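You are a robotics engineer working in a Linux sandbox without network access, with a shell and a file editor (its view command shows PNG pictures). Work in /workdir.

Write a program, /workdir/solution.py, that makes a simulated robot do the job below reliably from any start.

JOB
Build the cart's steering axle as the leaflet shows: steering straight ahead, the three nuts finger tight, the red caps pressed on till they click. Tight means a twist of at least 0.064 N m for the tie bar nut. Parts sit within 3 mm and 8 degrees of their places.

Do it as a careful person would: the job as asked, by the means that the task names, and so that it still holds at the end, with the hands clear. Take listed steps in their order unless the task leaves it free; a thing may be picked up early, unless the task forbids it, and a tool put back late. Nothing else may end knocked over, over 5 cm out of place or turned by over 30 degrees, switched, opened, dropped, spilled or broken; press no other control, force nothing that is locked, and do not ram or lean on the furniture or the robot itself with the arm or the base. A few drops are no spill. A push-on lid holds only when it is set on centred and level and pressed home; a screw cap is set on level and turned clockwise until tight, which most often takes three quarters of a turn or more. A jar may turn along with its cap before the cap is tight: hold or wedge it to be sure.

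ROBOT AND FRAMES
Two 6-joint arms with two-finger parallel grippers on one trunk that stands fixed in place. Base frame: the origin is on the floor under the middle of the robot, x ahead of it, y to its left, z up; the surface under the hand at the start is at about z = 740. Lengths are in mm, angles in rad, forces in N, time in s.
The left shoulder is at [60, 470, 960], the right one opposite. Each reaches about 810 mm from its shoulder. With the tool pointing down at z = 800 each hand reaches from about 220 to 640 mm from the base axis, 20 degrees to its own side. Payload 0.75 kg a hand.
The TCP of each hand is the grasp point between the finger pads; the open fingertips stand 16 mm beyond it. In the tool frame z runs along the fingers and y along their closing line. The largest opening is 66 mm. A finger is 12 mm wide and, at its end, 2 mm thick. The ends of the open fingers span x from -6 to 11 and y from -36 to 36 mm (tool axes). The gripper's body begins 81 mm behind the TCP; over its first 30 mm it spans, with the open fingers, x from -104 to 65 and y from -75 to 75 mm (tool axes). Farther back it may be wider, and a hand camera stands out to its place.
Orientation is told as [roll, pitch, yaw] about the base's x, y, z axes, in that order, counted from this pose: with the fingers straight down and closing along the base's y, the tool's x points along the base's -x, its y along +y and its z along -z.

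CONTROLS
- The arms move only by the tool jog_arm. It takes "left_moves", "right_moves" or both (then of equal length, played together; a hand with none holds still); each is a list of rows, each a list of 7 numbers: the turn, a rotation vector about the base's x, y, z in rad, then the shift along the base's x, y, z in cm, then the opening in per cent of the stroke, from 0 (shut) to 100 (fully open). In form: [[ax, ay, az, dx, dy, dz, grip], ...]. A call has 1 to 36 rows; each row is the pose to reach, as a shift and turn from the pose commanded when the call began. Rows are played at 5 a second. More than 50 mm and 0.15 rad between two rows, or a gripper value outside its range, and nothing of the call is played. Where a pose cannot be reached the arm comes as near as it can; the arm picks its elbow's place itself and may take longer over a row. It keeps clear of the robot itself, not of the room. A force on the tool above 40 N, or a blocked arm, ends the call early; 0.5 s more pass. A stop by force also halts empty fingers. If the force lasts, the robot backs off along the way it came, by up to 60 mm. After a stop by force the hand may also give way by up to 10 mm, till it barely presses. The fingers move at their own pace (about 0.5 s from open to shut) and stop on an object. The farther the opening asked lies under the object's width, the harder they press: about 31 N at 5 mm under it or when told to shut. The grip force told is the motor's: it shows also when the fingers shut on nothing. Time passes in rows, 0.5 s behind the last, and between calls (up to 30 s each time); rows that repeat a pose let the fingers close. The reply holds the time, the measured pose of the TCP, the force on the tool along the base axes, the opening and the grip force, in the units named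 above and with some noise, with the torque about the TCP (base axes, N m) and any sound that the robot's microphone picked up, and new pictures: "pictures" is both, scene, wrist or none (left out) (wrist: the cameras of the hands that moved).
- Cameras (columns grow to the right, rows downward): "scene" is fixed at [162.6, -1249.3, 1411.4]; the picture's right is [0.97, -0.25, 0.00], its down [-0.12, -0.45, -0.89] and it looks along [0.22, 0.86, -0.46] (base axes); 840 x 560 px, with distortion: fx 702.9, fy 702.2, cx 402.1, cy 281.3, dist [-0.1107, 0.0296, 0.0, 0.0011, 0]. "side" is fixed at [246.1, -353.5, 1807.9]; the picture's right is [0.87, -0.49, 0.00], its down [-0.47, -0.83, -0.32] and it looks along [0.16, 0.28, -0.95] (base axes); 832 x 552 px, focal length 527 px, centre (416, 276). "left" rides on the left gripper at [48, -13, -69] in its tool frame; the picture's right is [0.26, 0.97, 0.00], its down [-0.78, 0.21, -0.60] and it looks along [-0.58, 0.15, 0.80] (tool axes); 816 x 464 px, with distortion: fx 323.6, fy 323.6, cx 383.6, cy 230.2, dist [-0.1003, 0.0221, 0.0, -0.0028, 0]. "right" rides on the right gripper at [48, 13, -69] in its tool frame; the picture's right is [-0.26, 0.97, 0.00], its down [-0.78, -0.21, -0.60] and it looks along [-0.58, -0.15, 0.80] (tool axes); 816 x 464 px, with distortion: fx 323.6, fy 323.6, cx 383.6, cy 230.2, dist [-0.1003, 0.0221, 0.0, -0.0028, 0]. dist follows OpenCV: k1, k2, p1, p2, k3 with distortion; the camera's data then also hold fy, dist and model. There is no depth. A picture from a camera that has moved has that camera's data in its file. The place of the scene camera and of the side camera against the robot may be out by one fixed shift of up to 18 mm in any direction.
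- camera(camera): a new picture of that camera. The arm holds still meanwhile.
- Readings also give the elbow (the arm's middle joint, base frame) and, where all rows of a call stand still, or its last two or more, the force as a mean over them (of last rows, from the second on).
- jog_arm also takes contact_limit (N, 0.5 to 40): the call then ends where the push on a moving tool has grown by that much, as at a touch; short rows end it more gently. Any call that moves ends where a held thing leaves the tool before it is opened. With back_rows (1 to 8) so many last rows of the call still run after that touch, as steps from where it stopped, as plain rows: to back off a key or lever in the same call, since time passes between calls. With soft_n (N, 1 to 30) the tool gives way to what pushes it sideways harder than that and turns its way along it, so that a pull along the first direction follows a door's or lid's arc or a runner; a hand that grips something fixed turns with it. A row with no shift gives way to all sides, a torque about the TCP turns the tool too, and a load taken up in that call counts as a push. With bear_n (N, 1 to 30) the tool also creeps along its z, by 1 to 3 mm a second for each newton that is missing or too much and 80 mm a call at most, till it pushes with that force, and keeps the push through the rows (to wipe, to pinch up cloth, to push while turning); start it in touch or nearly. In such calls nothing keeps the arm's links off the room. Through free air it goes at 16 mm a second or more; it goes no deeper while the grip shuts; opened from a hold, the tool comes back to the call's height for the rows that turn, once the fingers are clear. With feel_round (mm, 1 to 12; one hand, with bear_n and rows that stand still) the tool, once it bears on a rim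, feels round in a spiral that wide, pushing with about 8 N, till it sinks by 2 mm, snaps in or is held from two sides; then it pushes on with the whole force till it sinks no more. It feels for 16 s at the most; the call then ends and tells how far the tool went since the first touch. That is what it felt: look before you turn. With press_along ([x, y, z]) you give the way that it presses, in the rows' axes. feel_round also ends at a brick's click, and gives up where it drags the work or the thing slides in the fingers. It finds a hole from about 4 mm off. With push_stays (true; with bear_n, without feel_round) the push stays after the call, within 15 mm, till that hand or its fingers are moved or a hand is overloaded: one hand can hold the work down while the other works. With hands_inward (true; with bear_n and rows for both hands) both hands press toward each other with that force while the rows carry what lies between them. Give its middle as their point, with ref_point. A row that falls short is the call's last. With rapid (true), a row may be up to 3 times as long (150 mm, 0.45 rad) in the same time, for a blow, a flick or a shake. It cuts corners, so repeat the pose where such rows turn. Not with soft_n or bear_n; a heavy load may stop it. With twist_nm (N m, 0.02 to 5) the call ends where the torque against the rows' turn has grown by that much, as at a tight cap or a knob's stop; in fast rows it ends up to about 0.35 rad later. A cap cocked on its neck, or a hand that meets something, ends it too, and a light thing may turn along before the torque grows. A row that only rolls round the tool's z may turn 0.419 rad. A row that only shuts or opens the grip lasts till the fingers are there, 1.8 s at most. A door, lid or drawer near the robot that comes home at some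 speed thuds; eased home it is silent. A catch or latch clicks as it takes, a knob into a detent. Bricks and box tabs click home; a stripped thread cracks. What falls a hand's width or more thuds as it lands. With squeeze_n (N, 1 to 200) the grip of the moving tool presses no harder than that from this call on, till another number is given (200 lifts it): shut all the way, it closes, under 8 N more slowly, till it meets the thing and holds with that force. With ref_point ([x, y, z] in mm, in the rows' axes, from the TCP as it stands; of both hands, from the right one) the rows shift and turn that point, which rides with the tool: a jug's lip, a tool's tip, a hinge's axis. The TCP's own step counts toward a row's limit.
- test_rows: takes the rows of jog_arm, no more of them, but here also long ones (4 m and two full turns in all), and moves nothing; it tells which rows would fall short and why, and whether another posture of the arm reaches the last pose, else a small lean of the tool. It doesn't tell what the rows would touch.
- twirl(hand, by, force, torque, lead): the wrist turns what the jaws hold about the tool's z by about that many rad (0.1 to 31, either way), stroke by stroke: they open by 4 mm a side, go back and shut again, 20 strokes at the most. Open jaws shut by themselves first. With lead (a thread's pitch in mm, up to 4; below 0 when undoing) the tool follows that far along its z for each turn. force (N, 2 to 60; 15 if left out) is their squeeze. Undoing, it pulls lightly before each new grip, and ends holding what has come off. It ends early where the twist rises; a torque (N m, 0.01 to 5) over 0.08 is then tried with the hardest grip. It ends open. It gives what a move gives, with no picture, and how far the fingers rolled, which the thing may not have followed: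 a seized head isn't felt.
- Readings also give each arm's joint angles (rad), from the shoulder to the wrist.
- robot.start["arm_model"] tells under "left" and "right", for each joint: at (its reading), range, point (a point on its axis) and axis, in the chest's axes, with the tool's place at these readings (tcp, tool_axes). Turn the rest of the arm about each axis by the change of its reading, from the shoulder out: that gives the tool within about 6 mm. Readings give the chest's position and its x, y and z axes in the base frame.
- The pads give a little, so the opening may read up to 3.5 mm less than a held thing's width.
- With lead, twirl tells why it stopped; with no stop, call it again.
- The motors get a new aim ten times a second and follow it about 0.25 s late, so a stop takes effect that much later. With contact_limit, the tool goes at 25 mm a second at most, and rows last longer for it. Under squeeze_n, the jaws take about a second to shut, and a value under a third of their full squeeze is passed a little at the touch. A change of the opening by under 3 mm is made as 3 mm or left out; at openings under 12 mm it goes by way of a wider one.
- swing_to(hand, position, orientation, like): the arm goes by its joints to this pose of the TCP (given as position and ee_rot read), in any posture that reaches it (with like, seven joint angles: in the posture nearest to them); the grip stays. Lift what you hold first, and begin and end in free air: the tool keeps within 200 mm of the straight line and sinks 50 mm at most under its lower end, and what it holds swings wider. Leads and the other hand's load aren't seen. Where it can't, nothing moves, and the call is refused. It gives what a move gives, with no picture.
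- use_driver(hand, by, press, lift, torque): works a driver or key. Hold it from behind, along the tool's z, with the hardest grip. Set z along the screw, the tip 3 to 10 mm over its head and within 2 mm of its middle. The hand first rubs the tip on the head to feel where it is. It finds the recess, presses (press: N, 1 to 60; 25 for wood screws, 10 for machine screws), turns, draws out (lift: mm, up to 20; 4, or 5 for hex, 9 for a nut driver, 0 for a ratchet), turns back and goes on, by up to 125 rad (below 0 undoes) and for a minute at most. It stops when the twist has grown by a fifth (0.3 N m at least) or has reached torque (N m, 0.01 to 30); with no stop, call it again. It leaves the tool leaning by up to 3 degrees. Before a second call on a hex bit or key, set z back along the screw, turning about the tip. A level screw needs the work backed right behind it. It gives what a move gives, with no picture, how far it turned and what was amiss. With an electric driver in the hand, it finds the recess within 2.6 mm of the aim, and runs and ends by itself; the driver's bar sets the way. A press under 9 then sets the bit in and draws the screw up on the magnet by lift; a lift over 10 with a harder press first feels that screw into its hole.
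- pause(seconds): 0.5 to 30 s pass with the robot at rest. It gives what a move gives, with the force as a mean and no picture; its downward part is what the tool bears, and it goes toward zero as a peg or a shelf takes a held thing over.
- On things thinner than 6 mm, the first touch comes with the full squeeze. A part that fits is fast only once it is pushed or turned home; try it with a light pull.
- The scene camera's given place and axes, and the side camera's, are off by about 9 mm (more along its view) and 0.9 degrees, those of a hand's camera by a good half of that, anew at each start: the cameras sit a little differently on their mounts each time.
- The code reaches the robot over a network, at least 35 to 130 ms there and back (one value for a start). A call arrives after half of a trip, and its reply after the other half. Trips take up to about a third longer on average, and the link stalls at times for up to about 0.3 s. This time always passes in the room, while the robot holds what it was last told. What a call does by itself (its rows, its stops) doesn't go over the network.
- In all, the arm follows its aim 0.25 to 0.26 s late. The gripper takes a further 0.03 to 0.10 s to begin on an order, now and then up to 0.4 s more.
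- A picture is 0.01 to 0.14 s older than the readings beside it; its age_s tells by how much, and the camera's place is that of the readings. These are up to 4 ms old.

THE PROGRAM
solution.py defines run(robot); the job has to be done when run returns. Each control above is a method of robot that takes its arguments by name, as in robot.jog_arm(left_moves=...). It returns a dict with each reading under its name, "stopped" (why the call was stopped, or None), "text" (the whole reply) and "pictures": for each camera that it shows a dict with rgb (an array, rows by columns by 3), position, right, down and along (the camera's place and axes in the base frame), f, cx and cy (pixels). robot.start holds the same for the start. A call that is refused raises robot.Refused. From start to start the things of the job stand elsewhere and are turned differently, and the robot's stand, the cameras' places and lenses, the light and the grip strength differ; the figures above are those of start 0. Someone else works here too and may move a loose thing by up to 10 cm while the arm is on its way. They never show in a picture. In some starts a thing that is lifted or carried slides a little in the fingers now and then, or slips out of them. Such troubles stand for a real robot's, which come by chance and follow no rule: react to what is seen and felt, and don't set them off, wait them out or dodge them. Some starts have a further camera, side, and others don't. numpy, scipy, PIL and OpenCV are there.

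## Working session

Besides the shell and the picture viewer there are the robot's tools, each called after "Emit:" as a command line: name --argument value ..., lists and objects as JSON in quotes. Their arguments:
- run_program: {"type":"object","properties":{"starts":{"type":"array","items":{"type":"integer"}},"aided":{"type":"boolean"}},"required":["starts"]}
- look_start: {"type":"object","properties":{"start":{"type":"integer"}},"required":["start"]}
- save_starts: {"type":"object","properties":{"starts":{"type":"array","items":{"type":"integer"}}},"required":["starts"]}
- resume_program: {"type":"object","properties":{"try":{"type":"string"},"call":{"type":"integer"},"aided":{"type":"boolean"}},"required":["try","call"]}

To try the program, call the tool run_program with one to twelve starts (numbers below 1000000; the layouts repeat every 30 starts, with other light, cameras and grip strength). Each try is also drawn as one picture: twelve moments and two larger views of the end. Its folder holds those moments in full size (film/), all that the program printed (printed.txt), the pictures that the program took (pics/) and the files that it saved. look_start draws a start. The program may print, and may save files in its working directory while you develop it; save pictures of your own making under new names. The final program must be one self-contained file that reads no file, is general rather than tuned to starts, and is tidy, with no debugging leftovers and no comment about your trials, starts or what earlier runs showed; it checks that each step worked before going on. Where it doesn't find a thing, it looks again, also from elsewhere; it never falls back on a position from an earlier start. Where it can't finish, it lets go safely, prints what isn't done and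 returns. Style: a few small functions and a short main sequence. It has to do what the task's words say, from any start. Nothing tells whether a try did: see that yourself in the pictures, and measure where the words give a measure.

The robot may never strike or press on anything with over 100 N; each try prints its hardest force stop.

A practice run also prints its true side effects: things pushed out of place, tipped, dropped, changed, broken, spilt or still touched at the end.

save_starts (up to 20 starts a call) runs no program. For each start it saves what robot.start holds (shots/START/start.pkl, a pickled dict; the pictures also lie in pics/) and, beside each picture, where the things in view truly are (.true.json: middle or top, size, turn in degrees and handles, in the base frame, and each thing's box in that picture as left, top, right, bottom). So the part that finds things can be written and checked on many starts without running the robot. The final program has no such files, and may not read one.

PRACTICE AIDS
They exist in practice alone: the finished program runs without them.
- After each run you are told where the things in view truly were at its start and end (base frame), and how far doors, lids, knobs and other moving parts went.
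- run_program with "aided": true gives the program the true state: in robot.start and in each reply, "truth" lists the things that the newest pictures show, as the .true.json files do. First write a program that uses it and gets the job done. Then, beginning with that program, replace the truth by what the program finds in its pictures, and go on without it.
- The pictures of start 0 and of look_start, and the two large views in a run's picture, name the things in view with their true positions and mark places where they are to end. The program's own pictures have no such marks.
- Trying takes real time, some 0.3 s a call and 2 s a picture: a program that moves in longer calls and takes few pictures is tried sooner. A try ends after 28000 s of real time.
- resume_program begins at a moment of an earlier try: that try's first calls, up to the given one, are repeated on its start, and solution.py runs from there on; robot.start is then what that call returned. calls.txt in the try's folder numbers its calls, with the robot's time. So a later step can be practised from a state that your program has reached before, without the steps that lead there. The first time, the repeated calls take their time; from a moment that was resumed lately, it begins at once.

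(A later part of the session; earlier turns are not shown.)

View /workdir/v/scenes0.png

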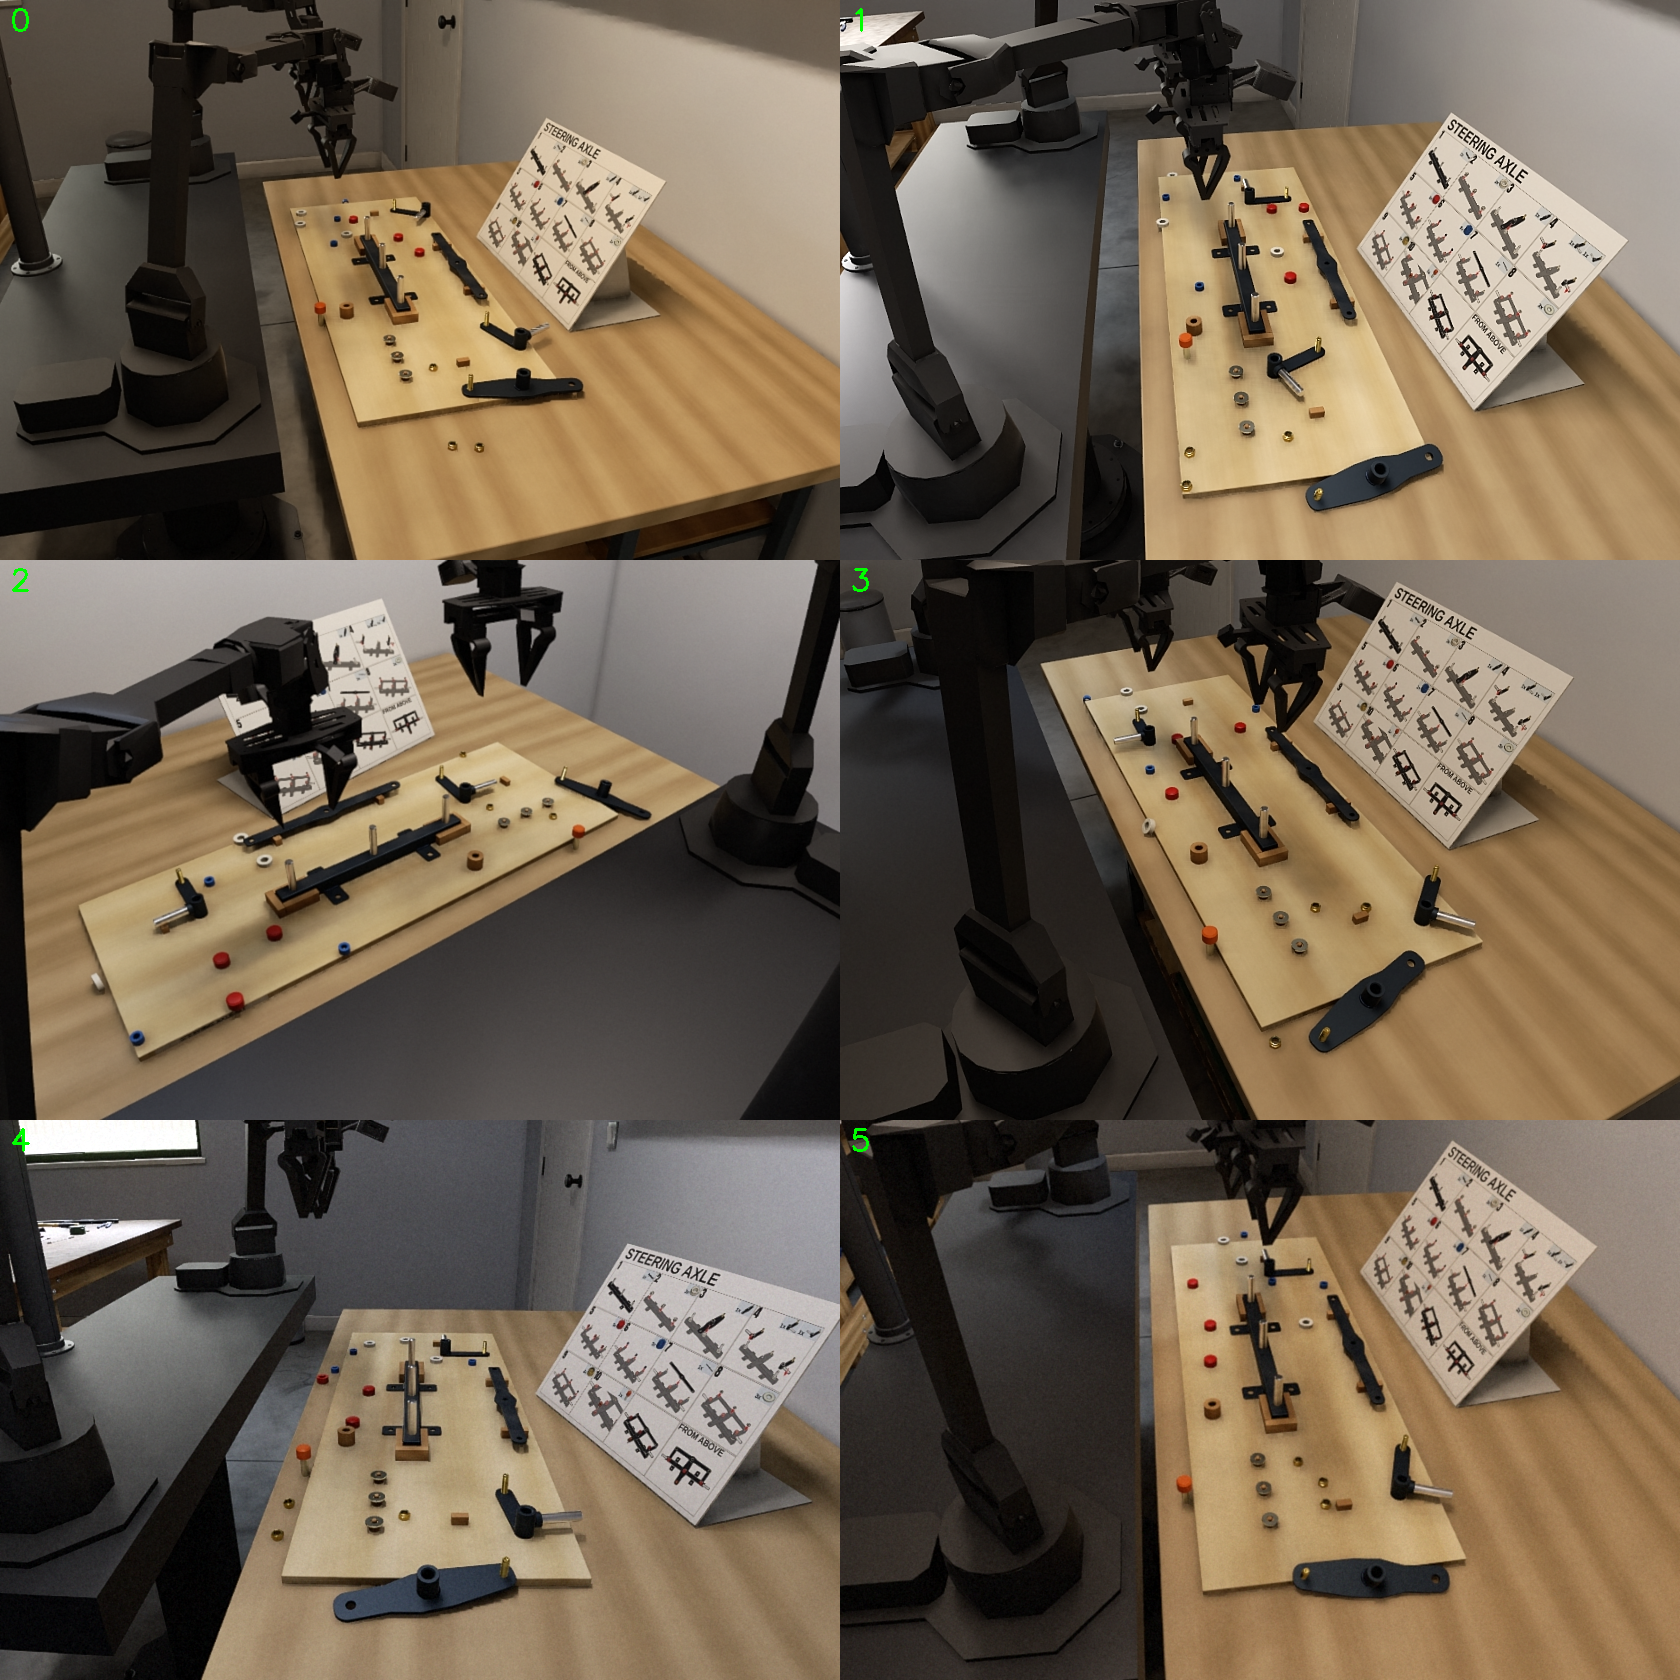

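```bash
cd /workdir; python3 -c "
import pickle, json, numpy as np, cv2, os
from collections import defaultdict
D=defaultdict(list)
for i in range(30):
    seen={}
    for c in ['scene','side','left','right']:
        for t in json.load(open(f'shots/{i}/pics/000_{c}.true.json'))['things']:
            seen[(t['name'],tuple(t['centre']))]=t
    for k,t in seen.items(): D[t['name']].append((i,t))
for n,l in D.items():
    print(n,len(l))
    print('  '+'; '.join(f\"{i}:{[int(x) for x in t['centre']]} y{int(t['yaw'])}\"+(f\" T{t['tilt']}\" if t['tilt'] else '') for i,t in l))
"
```

```text
left steering knuckle 30
  0:[553, 240, 768] y54; 1:[522, 246, 768] y-90; 2:[522, 246, 768] y-90; 3:[339, 199, 768] y-1; 4:[536, 244, 768] y-90; 5:[471, 246, 768] y-90; 6:[529, 215, 768] y117; 7:[539, 251, 768] y-117; 8:[469, 289, 768] y36; 9:[556, 256, 768] y-167; 10:[576, 204, 768] y15; 11:[493, 316, 768] y102; 12:[536, 283, 768] y-31; 13:[623, 221, 768] y-151; 14:[580, 283, 768] y-83; 15:[569, 181, 768] y144; 16:[540, 229, 768] y-72; 17:[529, 248, 768] y-22; 18:[520, 260, 768] y-113; 19:[550, 244, 768] y-21; 20:[513, 291, 768] y37; 21:[589, 272, 768] y-81; 22:[528, 130, 768] y128; 23:[471, 296, 768] y-90; 24:[627, 222, 768] y151; 25:[604, 255, 768] y-29; 26:[301, 353, 768] y-94 T27; 27:[461, 179, 768] y-74; 28:[509, 176, 768] y92; 29:[323, 201, 768] y98
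right steering knuckle 30
  0:[601, -301, 768] y23; 1:[487, -296, 768] y-66; 2:[520, -309, 768] y-96; 3:[607, -400, 768] y-47; 4:[577, -351, 768] y9; 5:[551, -335, 768] y-22; 6:[613, -417, 768] y-97; 7:[565, -326, 768] y-133; 8:[480, -333, 768] y-179; 9:[507, -317, 768] y-165; 10:[522, -345, 768] y-90; 11:[566, -467, 756] y-95; 12:[493, -272, 768] y-23; 13:[546, -310, 768] y157; 14:[537, -354, 768] y-54; 15:[599, -393, 769] y108 T28; 16:[471, -252, 768] y-10; 17:[549, -310, 768] y175; 18:[501, -531, 756] y-74; 19:[486, -308, 768] y129; 20:[480, -331, 768] y-154; 21:[560, -309, 768] y-167; 22:[414, -342, 768] y-20; 23:[434, -255, 768] y49; 24:[697, -333, 758] y-80 T18; 25:[574, -266, 768] y-2; 26:[590, -269, 768] y-19; 27:[533, -399, 768] y143; 28:[297, -414, 768] y94; 29:[395, -534, 756] y163
steering yoke 30
  0:[551, -456, 768] y80; 1:[534, -485, 764] y102 T17; 2:[347, -492, 764] y-71 T12; 3:[428, -488, 764] y107 T13; 4:[441, -492, 763] y-76 T13; 5:[442, -484, 764] y81 T20; 6:[421, -521, 756] y110; 7:[445, -518, 756] y74; 8:[444, -515, 763] y-50 T6; 9:[542, -523, 763] y-128 T6; 10:[560, -432, 768] y-90; 11:[367, -438, 763] y98 T18; 12:[436, -454, 762] y71 T10; 13:[627, -508, 756] y76; 14:[453, -525, 756] y-85; 15:[388, -571, 763] y130 T6; 16:[518, -439, 766] y174 T6; 17:[433, -517, 763] y-123 T6; 18:[501, -435, 768] y-90; 19:[447, -499, 765] y-172 T6; 20:[561, -497, 764] y-116 T9; 21:[562, -469, 768] y96; 22:[461, -544, 765] y-22 T6; 23:[451, -385, 768] y-90; 24:[542, -460, 768] y90; 25:[439, -532, 756] y76; 26:[426, -428, 766] y90 T31; 27:[455, -564, 756] y-105; 28:[548, -494, 765] y-129 T8; 29:[501, -435, 768] y-90
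steering tie bar 30
  0:[581, -50, 768] y-90; 1:[581, -50, 768] y-90; 2:[581, -50, 768] y-90; 3:[581, -50, 768] y-90; 4:[581, -50, 768] y-90; 5:[531, -50, 768] y-90; 6:[581, -50, 768] y-90; 7:[581, -50, 768] y-90; 8:[581, -50, 768] y-90; 9:[581, -50, 768] y-90; 10:[581, -50, 768] y-90; 11:[581, 0, 768] y-90; 12:[581, 0, 768] y-90; 13:[631, -50, 768] y-90; 14:[581, -50, 768] y-90; 15:[581, -100, 768] y-90; 16:[581, 0, 768] y-90; 17:[581, -50, 768] y-90; 18:[581, -50, 768] y-90; 19:[581, -50, 768] y-90; 20:[581, -50, 768] y-90; 21:[631, -50, 768] y-90; 22:[531, -100, 768] y-90; 23:[531, 0, 768] y-90; 24:[631, -50, 768] y-90; 25:[581, -50, 768] y-90; 26:[581, 0, 768] y-90; 27:[531, -100, 768] y-90; 28:[581, -50, 768] y-90; 29:[581, -50, 768] y-90
thrust collar 90
  0:[397, 170, 756] y20; 0:[304, 253, 756] y137; 0:[315, 322, 756] y-114; 1:[504, 18, 756] y57; 1:[296, 157, 756] y-116; 1:[326, 383, 744] y-169; 2:[534, 90, 756] y-124; 2:[611, 98, 756] y43; 2:[438, 381, 752] y-173 T90; 3:[288, -74, 752] y-164 T56; 3:[387, 281, 756] y-18; 3:[382, 367, 756] y87; 4:[339, 272, 756] y-26; 4:[477, 175, 756] y3; 4:[415, 297, 756] y101; 5:[469, 35, 756] y-113; 5:[385, 274, 756] y134; 5:[357, 367, 756] y-172; 6:[618, 169, 752] y95 T52; 6:[285, 272, 751] y-64 T41; 6:[321, 388, 744] y145; 7:[540, -70, 756] y-6; 7:[527, 151, 756] y-137; 7:[297, 336, 756] y-158; 8:[547, 20, 756] y-80; 8:[387, 152, 756] y168; 8:[293, 384, 744] y140; 9:[581, 161, 756] y69; 9:[303, 274, 756] y130; 9:[421, 295, 756] y-79; 10:[504, -56, 756] y-178; 10:[332, -53, 756] y21; 10:[349, 391, 744] y42 T180; 11:[345, 26, 756] y-35; 11:[414, 196, 756] y-180; 11:[460, 419, 756] y57; 12:[530, 189, 756] y30; 12:[505, 37, 756] y157; 12:[450, 372, 756] y-20; 13:[559, 0, 756] y-163; 13:[492, 276, 756] y37; 13:[544, 343, 756] y55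; 14:[402, 156, 756] y-113; 14:[337, 230, 756] y170; 14:[326, 338, 756] y-14; 15:[529, 6, 756] y-5; 15:[417, 135, 756] y-163; 15:[492, 275, 756] y-179; 16:[288, 180, 752] y-113 T62; 16:[333, 12, 756] y-76; 16:[476, 407, 756] y49; 17:[609, 121, 756] y-161; 17:[511, 108, 756] y-146; 17:[438, 305, 756] y158; 18:[342, -97, 756] y118; 18:[482, 148, 756] y-29; 18:[404, 378, 751] y146 T41; 19:[339, -54, 756] y-32; 19:[288, 118, 752] y78 T56; 19:[286, 359, 751] y35 T43; 20:[389, 279, 756] y10; 20:[493, 151, 756] y-110; 20:[341, 384, 744] y36; 21:[561, 25, 756] y-56; 21:[533, 186, 756] y-21; 21:[525, 365, 756] y-156; 22:[262, -44, 756] y118; 22:[298, 19, 756] y109; 22:[432, 269, 756] y-92; 23:[458, 220, 756] y71; 23:[295, -7, 756] y68; 23:[422, 403, 756] y-159; 24:[581, 72, 756] y66; 24:[566, 116, 756] y17; 24:[524, 366, 756] y149; 25:[440, 205, 756] y-86; 25:[338, 6, 756] y-86; 25:[278, 234, 744] y93; 26:[510, 53, 756] y-179; 26:[541, 97, 756] y-91; 26:[465, 419, 756] y120; 27:[281, 225, 756] y150; 27:[324, 97, 756] y-165; 27:[414, 264, 756] y108; 28:[502, 69, 756] y-74; 28:[283, 54, 752] y-84 T90; 28:[492, 308, 756] y-127; 29:[508, 45, 756] y-106; 29:[428, 229, 756] y-91; 29:[356, 385, 744] y71
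link spacer 90
  0:[361, 127, 757] y-2; 0:[392, 262, 757] y93; 0:[433, 384, 748] y178 T90; 1:[351, -67, 757] y-104; 1:[307, 260, 757] y-34; 1:[471, 323, 757] y55; 2:[298, 82, 757] y-20; 2:[538, 182, 757] y-26; 2:[316, 362, 757] y-141; 3:[337, 68, 757] y-16; 3:[598, 196, 757] y133; 3:[301, 383, 748] y167 T90; 4:[309, 218, 757] y149; 4:[547, 160, 757] y-85; 4:[279, 145, 745] y-146; 5:[530, 158, 757] y-92; 5:[433, 182, 757] y112; 5:[408, 413, 745] y-116 T180; 6:[601, 76, 757] y-153; 6:[441, 264, 757] y-15; 6:[322, 348, 757] y6; 7:[266, 282, 745] y155 T180; 7:[416, 290, 757] y124; 7:[345, 357, 757] y22; 8:[340, 165, 757] y-111; 8:[259, 185, 748] y125 T90; 8:[321, 396, 745] y140 T180; 9:[458, 181, 757] y24; 9:[314, -29, 757] y111; 9:[326, 408, 745] y-78 T180; 10:[298, 214, 757] y140; 10:[412, 258, 757] y-146; 10:[312, 296, 757] y-68; 11:[520, 130, 757] y91; 11:[507, 208, 757] y40; 11:[367, 410, 757] y-139; 12:[331, 298, 757] y12; 12:[547, 110, 757] y65; 12:[452, 418, 757] y-74; 13:[376, -51, 757] y-152; 13:[424, 256, 757] y141; 13:[431, 310, 757] y45; 14:[507, -34, 757] y58; 14:[532, 8, 757] y86; 14:[450, 294, 757] y178; 15:[502, 70, 757] y-110; 15:[445, 217, 757] y58; 15:[411, 316, 757] y-104; 16:[436, 188, 757] y111; 16:[276, 224, 748] y93 T90; 16:[313, 367, 757] y-31; 17:[363, 288, 757] y166; 17:[468, 147, 757] y-38; 17:[524, 350, 757] y45; 18:[504, 15, 757] y179; 18:[360, 34, 757] y72; 18:[310, 387, 745] y40; 19:[353, 241, 757] y5; 19:[584, 138, 757] y-46; 19:[383, 388, 745] y-153; 20:[602, 168, 757] y74; 20:[319, 136, 757] y-139; 20:[304, 295, 757] y-54; 21:[368, 265, 757] y-113; 21:[410, -39, 757] y76; 21:[462, 369, 757] y-112; 22:[420, 142, 757] y-83; 22:[411, 106, 757] y-43; 22:[313, 274, 757] y164; 23:[262, 274, 757] y-180; 23:[291, 49, 757] y-55; 23:[380, 439, 745]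 y171; 24:[548, 3, 757] y162; 24:[431, 174, 757] y-53; 24:[328, 123, 745] y61; 25:[336, 264, 757] y-120; 25:[501, 117, 757] y-173; 25:[311, 362, 757] y-108; 26:[512, 221, 757] y-125; 26:[329, 236, 757] y178; 26:[402, 385, 757] y173; 27:[453, -100, 757] y120; 27:[472, -24, 757] y64; 27:[304, 336, 745] y166; 28:[560, 284, 757] y-149; 28:[429, 237, 757] y-23; 28:[486, 360, 757] y-170; 29:[586, 180, 757] y115; 29:[568, 135, 757] y73; 29:[520, 389, 745] y21
tie bar washer 90
  0:[385, -282, 762] y-90; 0:[385, -334, 762] y-90; 0:[385, -386, 762] y-90; 1:[385, -282, 762] y-90; 1:[385, -334, 762] y-90; 1:[385, -386, 762] y-90; 2:[385, -282, 762] y-90; 2:[385, -334, 762] y-90; 2:[385, -386, 762] y-90; 3:[385, -282, 762] y-90; 3:[385, -334, 762] y-90; 3:[385, -386, 762] y-90; 4:[385, -282, 762] y-90; 4:[385, -334, 762] y-90; 4:[385, -386, 762] y-90; 5:[335, -282, 762] y-90; 5:[335, -334, 762] y-90; 5:[335, -386, 762] y-90; 6:[385, -282, 762] y-90; 6:[385, -334, 762] y-90; 6:[385, -386, 762] y-90; 7:[385, -282, 762] y-90; 7:[385, -334, 762] y-90; 7:[385, -386, 762] y-90; 8:[385, -282, 762] y-90; 8:[385, -334, 762] y-90; 8:[385, -386, 762] y-90; 9:[385, -282, 762] y-90; 9:[385, -334, 762] y-90; 9:[385, -386, 762] y-90; 10:[385, -282, 762] y-90; 10:[385, -334, 762] y-90; 10:[385, -386, 762] y-90; 11:[385, -232, 762] y-90; 11:[385, -284, 762] y-90; 11:[385, -336, 762] y-90; 12:[385, -232, 762] y-90; 12:[385, -284, 762] y-90; 12:[385, -336, 762] y-90; 13:[435, -282, 762] y-90; 13:[435, -334, 762] y-90; 13:[435, -386, 762] y-90; 14:[385, -282, 762] y-90; 14:[385, -334, 762] y-90; 14:[385, -386, 762] y-90; 15:[385, -332, 762] y-90; 15:[385, -384, 762] y-90; 15:[385, -436, 762] y-90; 16:[385, -232, 762] y-90; 16:[385, -284, 762] y-90; 16:[385, -336, 762] y-90; 17:[385, -282, 762] y-90; 17:[385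, -334, 762] y-90; 17:[385, -386, 762] y-90; 18:[385, -282, 762] y-90; 18:[385, -334, 762] y-90; 18:[385, -386, 762] y-90; 19:[385, -282, 762] y-90; 19:[385, -334, 762] y-90; 19:[385, -386, 762] y-90; 20:[385, -282, 762] y-90; 20:[385, -334, 762] y-90; 20:[385, -386, 762] y-90; 21:[435, -282, 762] y-90; 21:[435, -334, 762] y-90; 21:[435, -386, 762] y-90; 22:[335, -332, 762] y-90; 22:[335, -384, 762] y-90; 22:[335, -436, 762] y-90; 23:[335, -232, 762] y-90; 23:[335, -284, 762] y-90; 23:[335, -336, 762] y-90; 24:[435, -282, 762] y-90; 24:[435, -334, 762] y-90; 24:[435, -386, 762] y-90; 25:[385, -282, 762] y-90; 25:[385, -334, 762] y-90; 25:[385, -386, 762] y-90; 26:[385, -232, 762] y-90; 26:[385, -284, 762] y-90; 26:[385, -336, 762] y-90; 27:[335, -332, 762] y-90; 27:[335, -384, 762] y-90; 27:[335, -436, 762] y-90; 28:[385, -282, 762] y-90; 28:[385, -334, 762] y-90; 28:[385, -386, 762] y-90; 29:[385, -282, 762] y-90; 29:[385, -334, 762] y-90; 29:[385, -386, 762] y-90
drawbar pin 30
  0:[286, -177, 762] y-132; 1:[317, -234, 774] y-69; 2:[280, -347, 762] y84; 3:[284, -338, 762] y140; 4:[283, -248, 762] y-74; 5:[233, -327, 762] y-35; 6:[284, -75, 762] y-130; 7:[432, -280, 774] y171; 8:[332, -196, 774] y-139; 9:[307, -199, 774] y-126; 10:[278, -41, 762] y41; 11:[294, -142, 774] y17; 12:[279, -64, 762] y131; 13:[355, -188, 774] y-25; 14:[283, -152, 762] y35; 15:[503, -284, 774] y165; 16:[342, -180, 774] y127; 17:[286, -274, 762] y130; 18:[287, -246, 762] y-26; 19:[303, -221, 774] y-36; 20:[333, -204, 774] y-33; 21:[471, -249, 774] y79; 22:[283, -194, 774] y-27; 23:[231, -142, 762] y-11; 24:[440, -245, 774] y-33; 25:[288, -256, 762] y-78; 26:[278, 59, 762] y167; 27:[296, -306, 774] y117; 28:[294, -236, 774] y-52; 29:[281, -111, 762] y-159
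tie bar nut 30
  0:[410, -542, 744] y70; 1:[307, -411, 756] y76; 2:[609, -375, 756] y27; 3:[301, -489, 744] y-171; 4:[275, -325, 744] y-31 T180; 5:[416, -330, 756] y129; 6:[497, -407, 756] y-98; 7:[344, -341, 756] y25; 8:[418, -384, 756] y40; 9:[430, -487, 744] y-91; 10:[551, -489, 744] y-92; 11:[533, -358, 756] y-51; 12:[596, -445, 744] y102; 13:[504, -416, 756] y117; 14:[427, -300, 756] y115; 15:[442, -404, 756] y-20; 16:[596, -242, 756] y-6; 17:[426, -317, 756] y-120; 18:[344, -485, 744] y-1; 19:[326, -481, 744] y42; 20:[312, -436, 756] y45; 21:[490, -528, 744] y176; 22:[383, -466, 756] y72; 23:[555, -234, 756] y-165; 24:[393, -387, 756] y-105; 25:[333, -459, 756] y49; 26:[439, -249, 756] y-82; 27:[403, -489, 756] y74; 28:[421, -406, 756] y-179; 29:[510, -353, 756] y80
kingpin cap 30
  0:[527, 36, 759] y-104; 1:[523, 174, 759] y-74; 2:[300, 240, 759] y77; 3:[348, -14, 759] y-44; 4:[263, 87, 747] y-26 T180; 5:[300, 48, 759] y11; 6:[339, -38, 759] y-48; 7:[630, 124, 751] y-101 T87; 8:[563, 137, 759] y99; 9:[255, -106, 747] y-162 T180; 10:[527, 103, 759] y-161; 11:[404, 308, 759] y60; 12:[298, 233, 759] y-137; 13:[462, 146, 759] y84; 14:[594, 176, 759] y104; 15:[305, 78, 759] y19; 16:[360, 278, 759] y55; 17:[296, 174, 759] y-30; 18:[260, -78, 747] y116 T180; 19:[502, 127, 759] y-65; 20:[247, -111, 751] y-84 T86; 21:[381, 226, 759] y165; 22:[399, 207, 759] y-171; 23:[397, 313, 759] y-98; 24:[371, 286, 759] y163; 25:[294, -126, 759] y-138; 26:[329, -3, 759] y-109; 27:[263, -81, 759] y53; 28:[331, 239, 759] y0; 29:[266, 19, 747] y-86 T180
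```

```bash
cd /workdir; cat > tools/geo.py <<'EOF'
import numpy as np, cv2, json, pickle
def K(p): return np.array([[p['f'],0,p['cx']],[0,p.get('fy',p['f']),p['cy']],[0,0,1.]])
def D(p): return np.array(p.get('dist',[0,0,0,0,0]),float)
def Rc(p): return np.array([p['right'],p['down'],p['along']],float)
def ray(p,uv):
    n=cv2.undistortPointsIter(np.array(uv,float).reshape(-1,1,2),K(p),D(p),None,None,(3,40,1e-9)).reshape(-1,2)
    d=np.c_[n,np.ones(len(n))]@Rc(p)
    return d/np.linalg.norm(d,axis=1,keepdims=True)
def proj(p,X):
    c=(np.array(X,float).reshape(-1,3)-np.array(p['position']))@Rc(p).T
    return cv2.projectPoints(c,np.zeros(3),np.zeros(3),K(p),D(p))[0].reshape(-1,2)
def onz(p,uv,z):
    d=ray(p,uv); o=np.array(p['position'])
    return o+d*((z-o[2])/d[:,2])[:,None]
def tri(obs):
    A=np.zeros((3,3));b=np.zeros(3)
    for p,uv in obs:
        d=ray(p,uv)[0];M=np.eye(3)-np.outer(d,d);A+=M;b+=M@np.array(p['position'])
    return np.linalg.solve(A,b)
def load(path):
    p=json.load(open(path.replace('.png','.json')));p['rgb']=cv2.imread(path)[...,::-1].copy();return p
EOF
python3 -c "
import sys; sys.path.insert(0,'tools')
from geo import *
a=load('shots/0/pics/000_scene.png');b=load('shots/0/pics/000_side.png')
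for u,v in [((547,119),(568,57)),((664,180),(722,236)),((571,331),(600,318)),((358,424),(468,497)),((347,308),(408,347)),((401,277),(456,324)),((463,361),(526,399)),((433,368),(504,412))]:
    print(tri([(a,u),(b,v)]).round())
"
```

```text
[ 823.  100. 1030.]
[ 838. -312. 1032.]
[ 702. -314.  768.]
[ 294. -468.  768.]
[ 332. -178.  792.]
[ 427. -194.  850.]
[ 481. -374.  783.]
[ 432. -374.  778.]
```

```bash
cd /workdir; cat > solution.py <<'EOF'
import numpy as np
from scipy.spatial.transform import Rotation as Rot
R0=np.diag([-1.,1,-1])
def rpy(r,p,y): return Rot.from_euler('xyz',[r,p,y]).as_matrix()@R0
class Arm:
    def __init__(s,robot,h):
        s.r=robot;s.h=h;st=robot.start
        s.p=np.array(st[h+'_position']);s.R=rpy(*st[h+'_ee_rot']);s.g=100
    def go(s,p,R,g=None,**k):
        if g is not None:s.g=g
        d=np.array(p,float)-s.p;w=Rot.from_matrix(R@s.R.T).as_rotvec()
        n=int(max(1,np.ceil(np.linalg.norm(d)/30),np.ceil(np.linalg.norm(w)/.12)))
        rows=[[*(w*i/n),*(d*i/n/10),s.g] for i in range(1,n+1)]
        rows+=[rows[-1]]*2
        o=s.r.jog_arm(**{s.h+'_moves':[[float(x) for x in r] for r in rows]},**k)
        s.p=np.array(p,float);s.R=R
        print('GO',s.h,s.p,Rot.from_matrix(R@R0).as_euler('xyz').round(3),'->',o[s.h+'_position'],o[s.h+'_ee_rot'],o[s.h+'_force'],o['stopped'])
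        return o
def run(robot):
    print([m for m in dir(robot) if not m.startswith('_')])
    L=Arm(robot,'left');R=Arm(robot,'right')
    L.go([300,330,1000],rpy(0,0,0))
    for z,x in[(1060,650),(990,620),(930,590)]:
        for y in(-230,-130,-30,50):
            o=R.go([x,y,z],rpy(0,-0.9,0.15),pictures='wrist')
    print(o['text'])
    R.go([450,-200,950],rpy(0,0,0))
    for p in [(450,-50,900),(450,-200,880),(450,-330,860),(580,-300,860),(560,-450,860),(590,-50,880),(340,-180,860)]:
        o=R.go(p,rpy(0,0,0),pictures='wrist')
    R.go([400,-300,950],rpy(0,0,0))
    for p in [(400,150,860),(550,240,860),(430,370,860)]:
        o=L.go(p,rpy(0,0,0),pictures='wrist')
EOF
```

```text
(no output)
```

Emit:
run_program --starts '[0]'

```text
start 0: the program ran to its end; ended at 56 s after 25 calls; force stops 0; side effects: none; picture: runs/003_start0/film.png
truly, at the start (base frame, mm): left steering knuckle middle [553.0, 240.0, 768.0], turned 54.0 degrees; right steering knuckle middle [601.0, -301.0, 768.0], turned 23.0 degrees; steering yoke middle [551.0, -456.0, 768.0], turned 80.0 degrees; steering tie bar middle [581.0, -50.0, 768.0], turned -90.0 degrees; thrust collar middle [397.0, 170.0, 756.0], turned 20.0 degrees; link spacer middle [361.0, 127.0, 757.0], turned -2.0 degrees; tie bar washer middle [385.0, -282.0, 762.0], turned -90.0 degrees; thrust collar middle [304.0, 253.0, 756.0], turned 137.0 degrees; link spacer middle [392.0, 262.0, 757.0], turned 93.0 degrees; tie bar washer middle [385.0, -334.0, 762.0], turned -90.0 degrees; thrust collar middle [315.0, 322.0, 756.0], turned -114.0 degrees; link spacer middle [433.0, 384.0, 748.0], turned 178.0 degrees; tie bar washer middle [385.0, -386.0, 762.0], turned -90.0 degrees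; drawbar pin middle [286.0, -177.0, 762.0], turned -132.0 degrees; tie bar nut middle [410.0, -542.0, 744.0], turned 70.0 degrees; kingpin cap middle [527.0, 36.0, 759.0], turned -104.0 degrees
truly, at the end (base frame, mm): left steering knuckle middle [553.0, 240.0, 768.0], turned 54.0 degrees; right steering knuckle middle [601.0, -301.0, 768.0], turned 23.0 degrees; steering yoke middle [551.0, -456.0, 768.0], turned 80.0 degrees; steering tie bar middle [581.0, -50.0, 768.0], turned -90.0 degrees; thrust collar middle [397.0, 170.0, 756.0], turned 20.0 degrees; link spacer middle [361.0, 127.0, 757.0], turned -2.0 degrees; tie bar washer middle [385.0, -282.0, 762.0], turned -90.0 degrees; thrust collar middle [304.0, 253.0, 756.0], turned 137.0 degrees; link spacer middle [392.0, 262.0, 757.0], turned 93.0 degrees; tie bar washer middle [385.0, -334.0, 762.0], turned -90.0 degrees; thrust collar middle [315.0, 322.0, 756.0], turned -114.0 degrees; link spacer middle [433.0, 384.0, 748.0], turned 178.0 degrees; tie bar washer middle [385.0, -386.0, 762.0], turned -90.0 degrees; drawbar pin middle [286.0, -177.0, 762.0], turned -132.0 degrees; tie bar nut middle [410.0, -542.0, 744.0], turned 70.0 degrees; tie bar nut middle [434.0, -372.0, 756.0], turned 114.0 degrees
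 1.5, -1.5] None
GO right [ 590. -130.  930.] [ 0.   -0.9   0.15] -> [586.7, -268.6, 930.0] [0.007, -0.896, 0.159] [-2.9, -2.7, 0.0] None
GO right [590. -30. 930.] [ 0.   -0.9   0.15] -> [585.4, -168.5, 925.7] [0.004, -0.895, 0.162] [-3.2, -2.2, -0.5] None
GO right [590.  50. 930.] [ 0.   -0.9   0.15] -> [584.3, -90.2, 923.9] [0.0, -0.897, 0.166] [-3.2, -3.2, 0.3] None
time_s: 26.3
left_position: [299.7, 330.2, 1002.1]
left_ee_rot: [-0.005, 0.003, 0.0]
left_force: [0.9, -0.2, 0.0]
left_mean force: [0.83, -1.05, -0.1]
left_torque: [-0.01, 0.01, 0.01]
left_opening: 66.0
left_gripper_force: 0.0
left_joint angles: [0.524, -0.246, 0.0, 2.032, 0.007, 1.358, 0.522]
left_elbow: [47.1, 478.2, 1265.2]
right_position: [584.3, -90.2, 923.9]
right_ee_rot: [0.0, -0.897, 0.166]
right_force: [-3.2, -3.2, 0.3]
right_mean force: [-3.25, -2.89, 0.49]
right_torque: [0.05, -0.06, 0.1]
right_opening: 66.0
right_gripper_force: 0.0
right_joint angles: [0.764, 0.67, 0.0, 1.272, -0.902, 0.595, 1.211]
right_elbow: [227.9, -309.1, 1158.1]
right joints allow a turn about the tool's z of: [1.745, -4.189]
chest position: [-0.1, -0.1, 960.0]
chest axes: [[1.0, 0.0, 0.0], [0.0, 1.0, 0.0], [0.0, 0.0, 1.0]]
GO right [ 450. -200.  950.] [0. 0. 0.] -> [447.0, -338.3, 944.2] [0.004, 0.014, 0.002] [3.5, 1.5, 0.2] None
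GO right [450. -50. 900.] [0. 0. 0.] -> [444.6, -189.6, 899.9] [0.009, 0.001, 0.005] [-3.1, -2.2, -0.2] None
GO right [ 450. -200.  880.] [0. 0. 0.] -> [444.9, -339.5, 874.5] [0.003, 0.017, 0.002] [3.4, 1.4, -0.5] None
GO right [ 450. -330.  860.] [0. 0. 0.] -> [445.4, -467.5, 857.6] [0.014, 0.012, 0.002] [2.0, -0.9, -0.9] None
GO right [ 580. -300.  860.] [0. 0. 0.] -> [573.8, -439.6, 859.6] [0.016, 0.003, 0.002] [-3.9, 0.1, 1.1] None
GO right [ 560. -450.  860.] [0. 0. 0.] -> [550.6, -585.8, 850.1] [0.022, 0.028, -0.002] [-0.1, 0.2, -1.0] None
GO right [590. -50. 880.] [0. 0. 0.] -> [585.4, -192.0, 877.0] [0.01, 0.003, 0.007] [-2.4, -1.8, 0.2] None
GO right [ 340. -180.  860.] [0. 0. 0.] -> [337.6, -324.4, 855.2] [0.005, 0.009, 0.002] [3.7, 1.4, -1.0] None
GO right [ 400. -300.  950.] [0. 0. 0.] -> [392.6, -444.0, 945.0] [0.011, 0.017, 0.002] [-0.5, -0.6, -2.5] None
GO left [400. 150. 860.] [0. 0. 0.] -> [401.0, 154.6, 861.2] [-0.002, 0.006, -0.002] [-2.8, 2.3, 0.2] None
GO left [550. 240. 860.] [0. 0. 0.] -> [544.9, 243.7, 857.7] [-0.005, 0.003, 0.003] [-4.7, 2.0, 0.0] None
GO left [430. 370. 860.] [0. 0. 0.] -> [426.3, 367.9, 856.7] [-0.005, 0.018, 0.0] [3.3, -2.1, -1.3] None
```

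```bash
cd /workdir; ls runs/003_start0 runs/003_start0/*/; head -12 runs/003_start0/printed.txt; head -20 runs/003_start0/calls.txt
```

```text
runs/003_start0:
calls.txt
film
film.png
pics
printed.txt
solution.py

runs/003_start0/film/:
00_0s.png
01_6s.png
02_13s.png
03_18s.png
04_25s.png
05_32s.png
06_32s.png
07_38s.png
08_43s.png
09_49s.png
10_54s.png
11_56s.png

runs/003_start0/pics/:
000_left.json
000_left.png
000_right.json
000_right.png
000_scene.json
000_scene.png
000_side.json
000_side.png
002_right.json
002_right.png
004_right.json
004_right.png
005_right.json
005_right.png
006_right.json
006_right.png
007_right.json
007_right.png
009_right.json
009_right.png
010_right.json
010_right.png
011_right.json
011_right.png
013_right.json
013_right.png
014_right.json
014_right.png
015_right.json
015_right.png
017_right.json
017_right.png
019_right.json
019_right.png
021_right.json
021_right.png
022_right.json
022_right.png
023_right.json
023_right.png
025_right.json
025_right.png
026_right.json
026_right.png
028_right.json
028_right.png
031_left.json
031_left.png
032_left.json
032_left.png
034_left.json
034_left.png
['Refused', 'start']
GO left [ 300.  330. 1000.] [0. 0. 0.] -> [300.7, 329.3, 1002.5] [-0.004, 0.005, 0.0] [2.0, -0.8, 0.8] None
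GO right [ 650. -230. 1060.] [ 0.   -0.9   0.15] -> [649.1, -230.9, 1055.2] [0.007, -0.885, 0.154] [-5.1, -2.4, -0.3] None
GO right [ 650. -130. 1060.] [ 0.   -0.9   0.15] -> [647.8, -129.4, 1054.3] [0.002, -0.89, 0.167] [-4.9, -3.9, -1.8] None
GO right [ 650.  -30. 1060.] [ 0.   -0.9   0.15] -> [648.2, -85.8, 1055.4] [-0.003, -0.892, 0.168] [-2.1, -1.4, 0.7] None
GO right [ 650.   50. 1060.] [ 0.   -0.9   0.15] -> [648.4, -86.0, 1055.8] [-0.002, -0.894, 0.164] [-0.6, -2.2, 0.3] None
GO right [ 620. -230.  990.] [ 0.   -0.9   0.15] -> [621.0, -366.9, 978.2] [0.011, -0.873, 0.154] [4.9, 1.2, -0.2] None
GO right [ 620. -130.  990.] [ 0.   -0.9   0.15] -> [615.7, -268.1, 987.8] [0.007, -0.892, 0.16] [-3.5, -1.2, -0.1] None
GO right [620. -30. 990.] [ 0.   -0.9   0.15] -> [618.0, -168.1, 987.8] [0.003, -0.892, 0.164] [-3.8, -2.8, -0.2] None
GO right [620.  50. 990.] [ 0.   -0.9   0.15] -> [617.3, -90.4, 987.9] [-0.002, -0.892, 0.166] [-4.4, -3.0, -1.2] None
GO right [ 590. -230.  930.] [ 0.   -0.9   0.15] -> [586.7, -368.4, 921.6] [0.002, -0.881, 0.161] [3.2, 1.5, -1.5] None
GO right [ 590. -130.  930.] [ 0.   -0.9   0.15] -> [586.7, -268.6, 930.0] [0.007, -0.896, 0.159] [-2.9, -2.7, 0.0] None
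1 2.4 s jog_arm
2 5.8 s jog_arm
3 7.6 s jog_arm
4 8.8 s jog_arm
5 9.6 s jog_arm
6 12.8 s jog_arm
7 14.6 s jog_arm
8 16.4 s jog_arm
9 18.1 s jog_arm
10 21.1 s jog_arm
11 22.9 s jog_arm
12 24.7 s jog_arm
13 26.3 s jog_arm
14 29.4 s jog_arm
15 31.6 s jog_arm
16 33.8 s jog_arm
17 35.8 s jog_arm
18 37.8 s jog_arm
19 40.0 s jog_arm
20 43.5 s jog_arm
```

View /workdir/runs/003_start0/film.png

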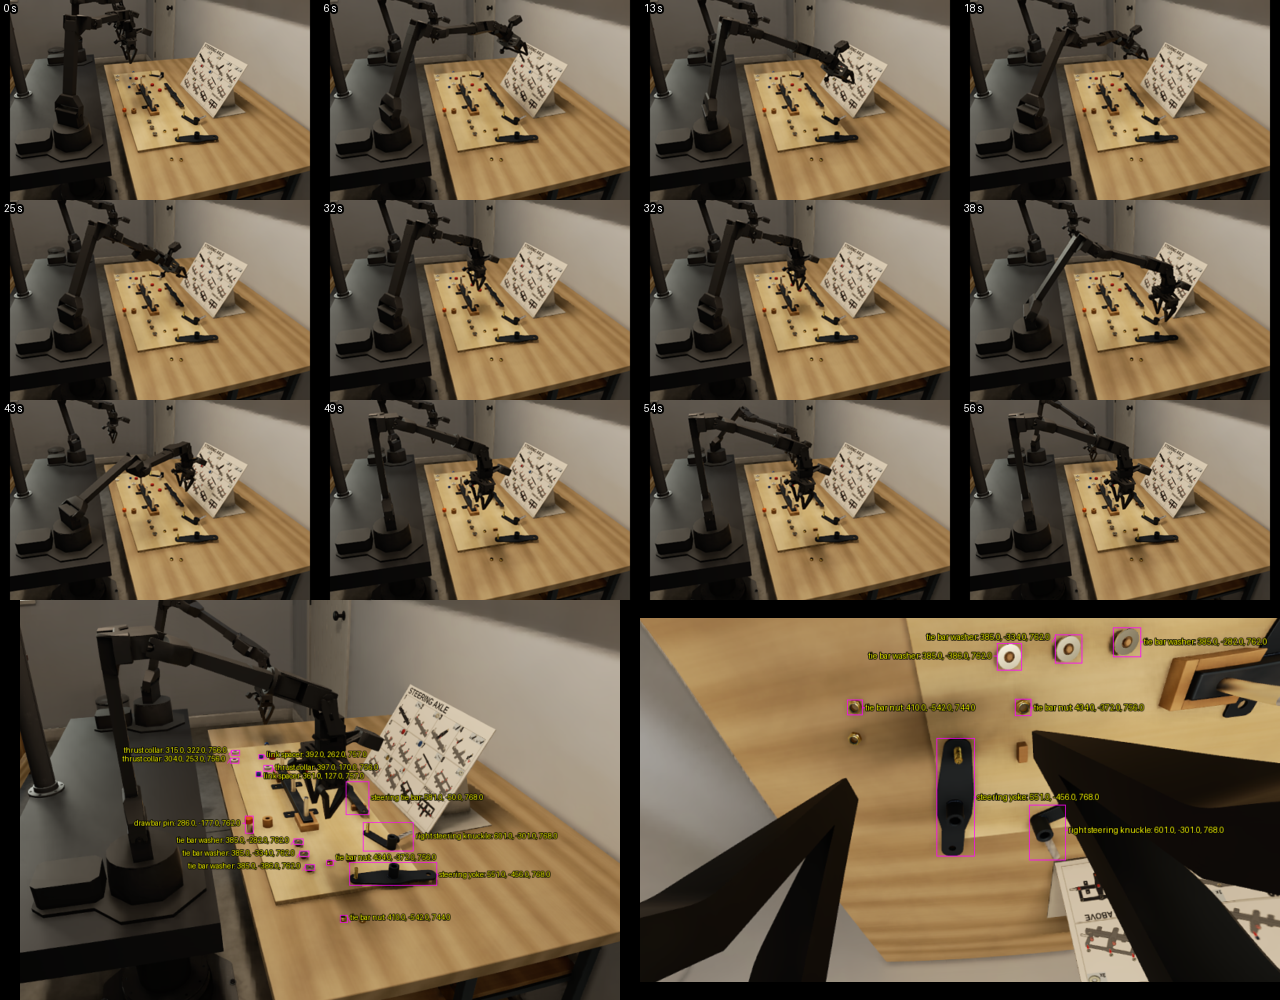

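```bash
cd /workdir; python3 -c "
import cv2,numpy as np
ims=[cv2.imread(f'runs/003_start0/pics/{n}_right.png')[::-1,::-1] for n in ['002','004','005','009','010','011','014','015']]
cv2.imwrite('v/a.png',np.vstack([np.hstack(ims[i:i+2]) for i in range(0,8,2)]))"
```

```text
(no output)
```

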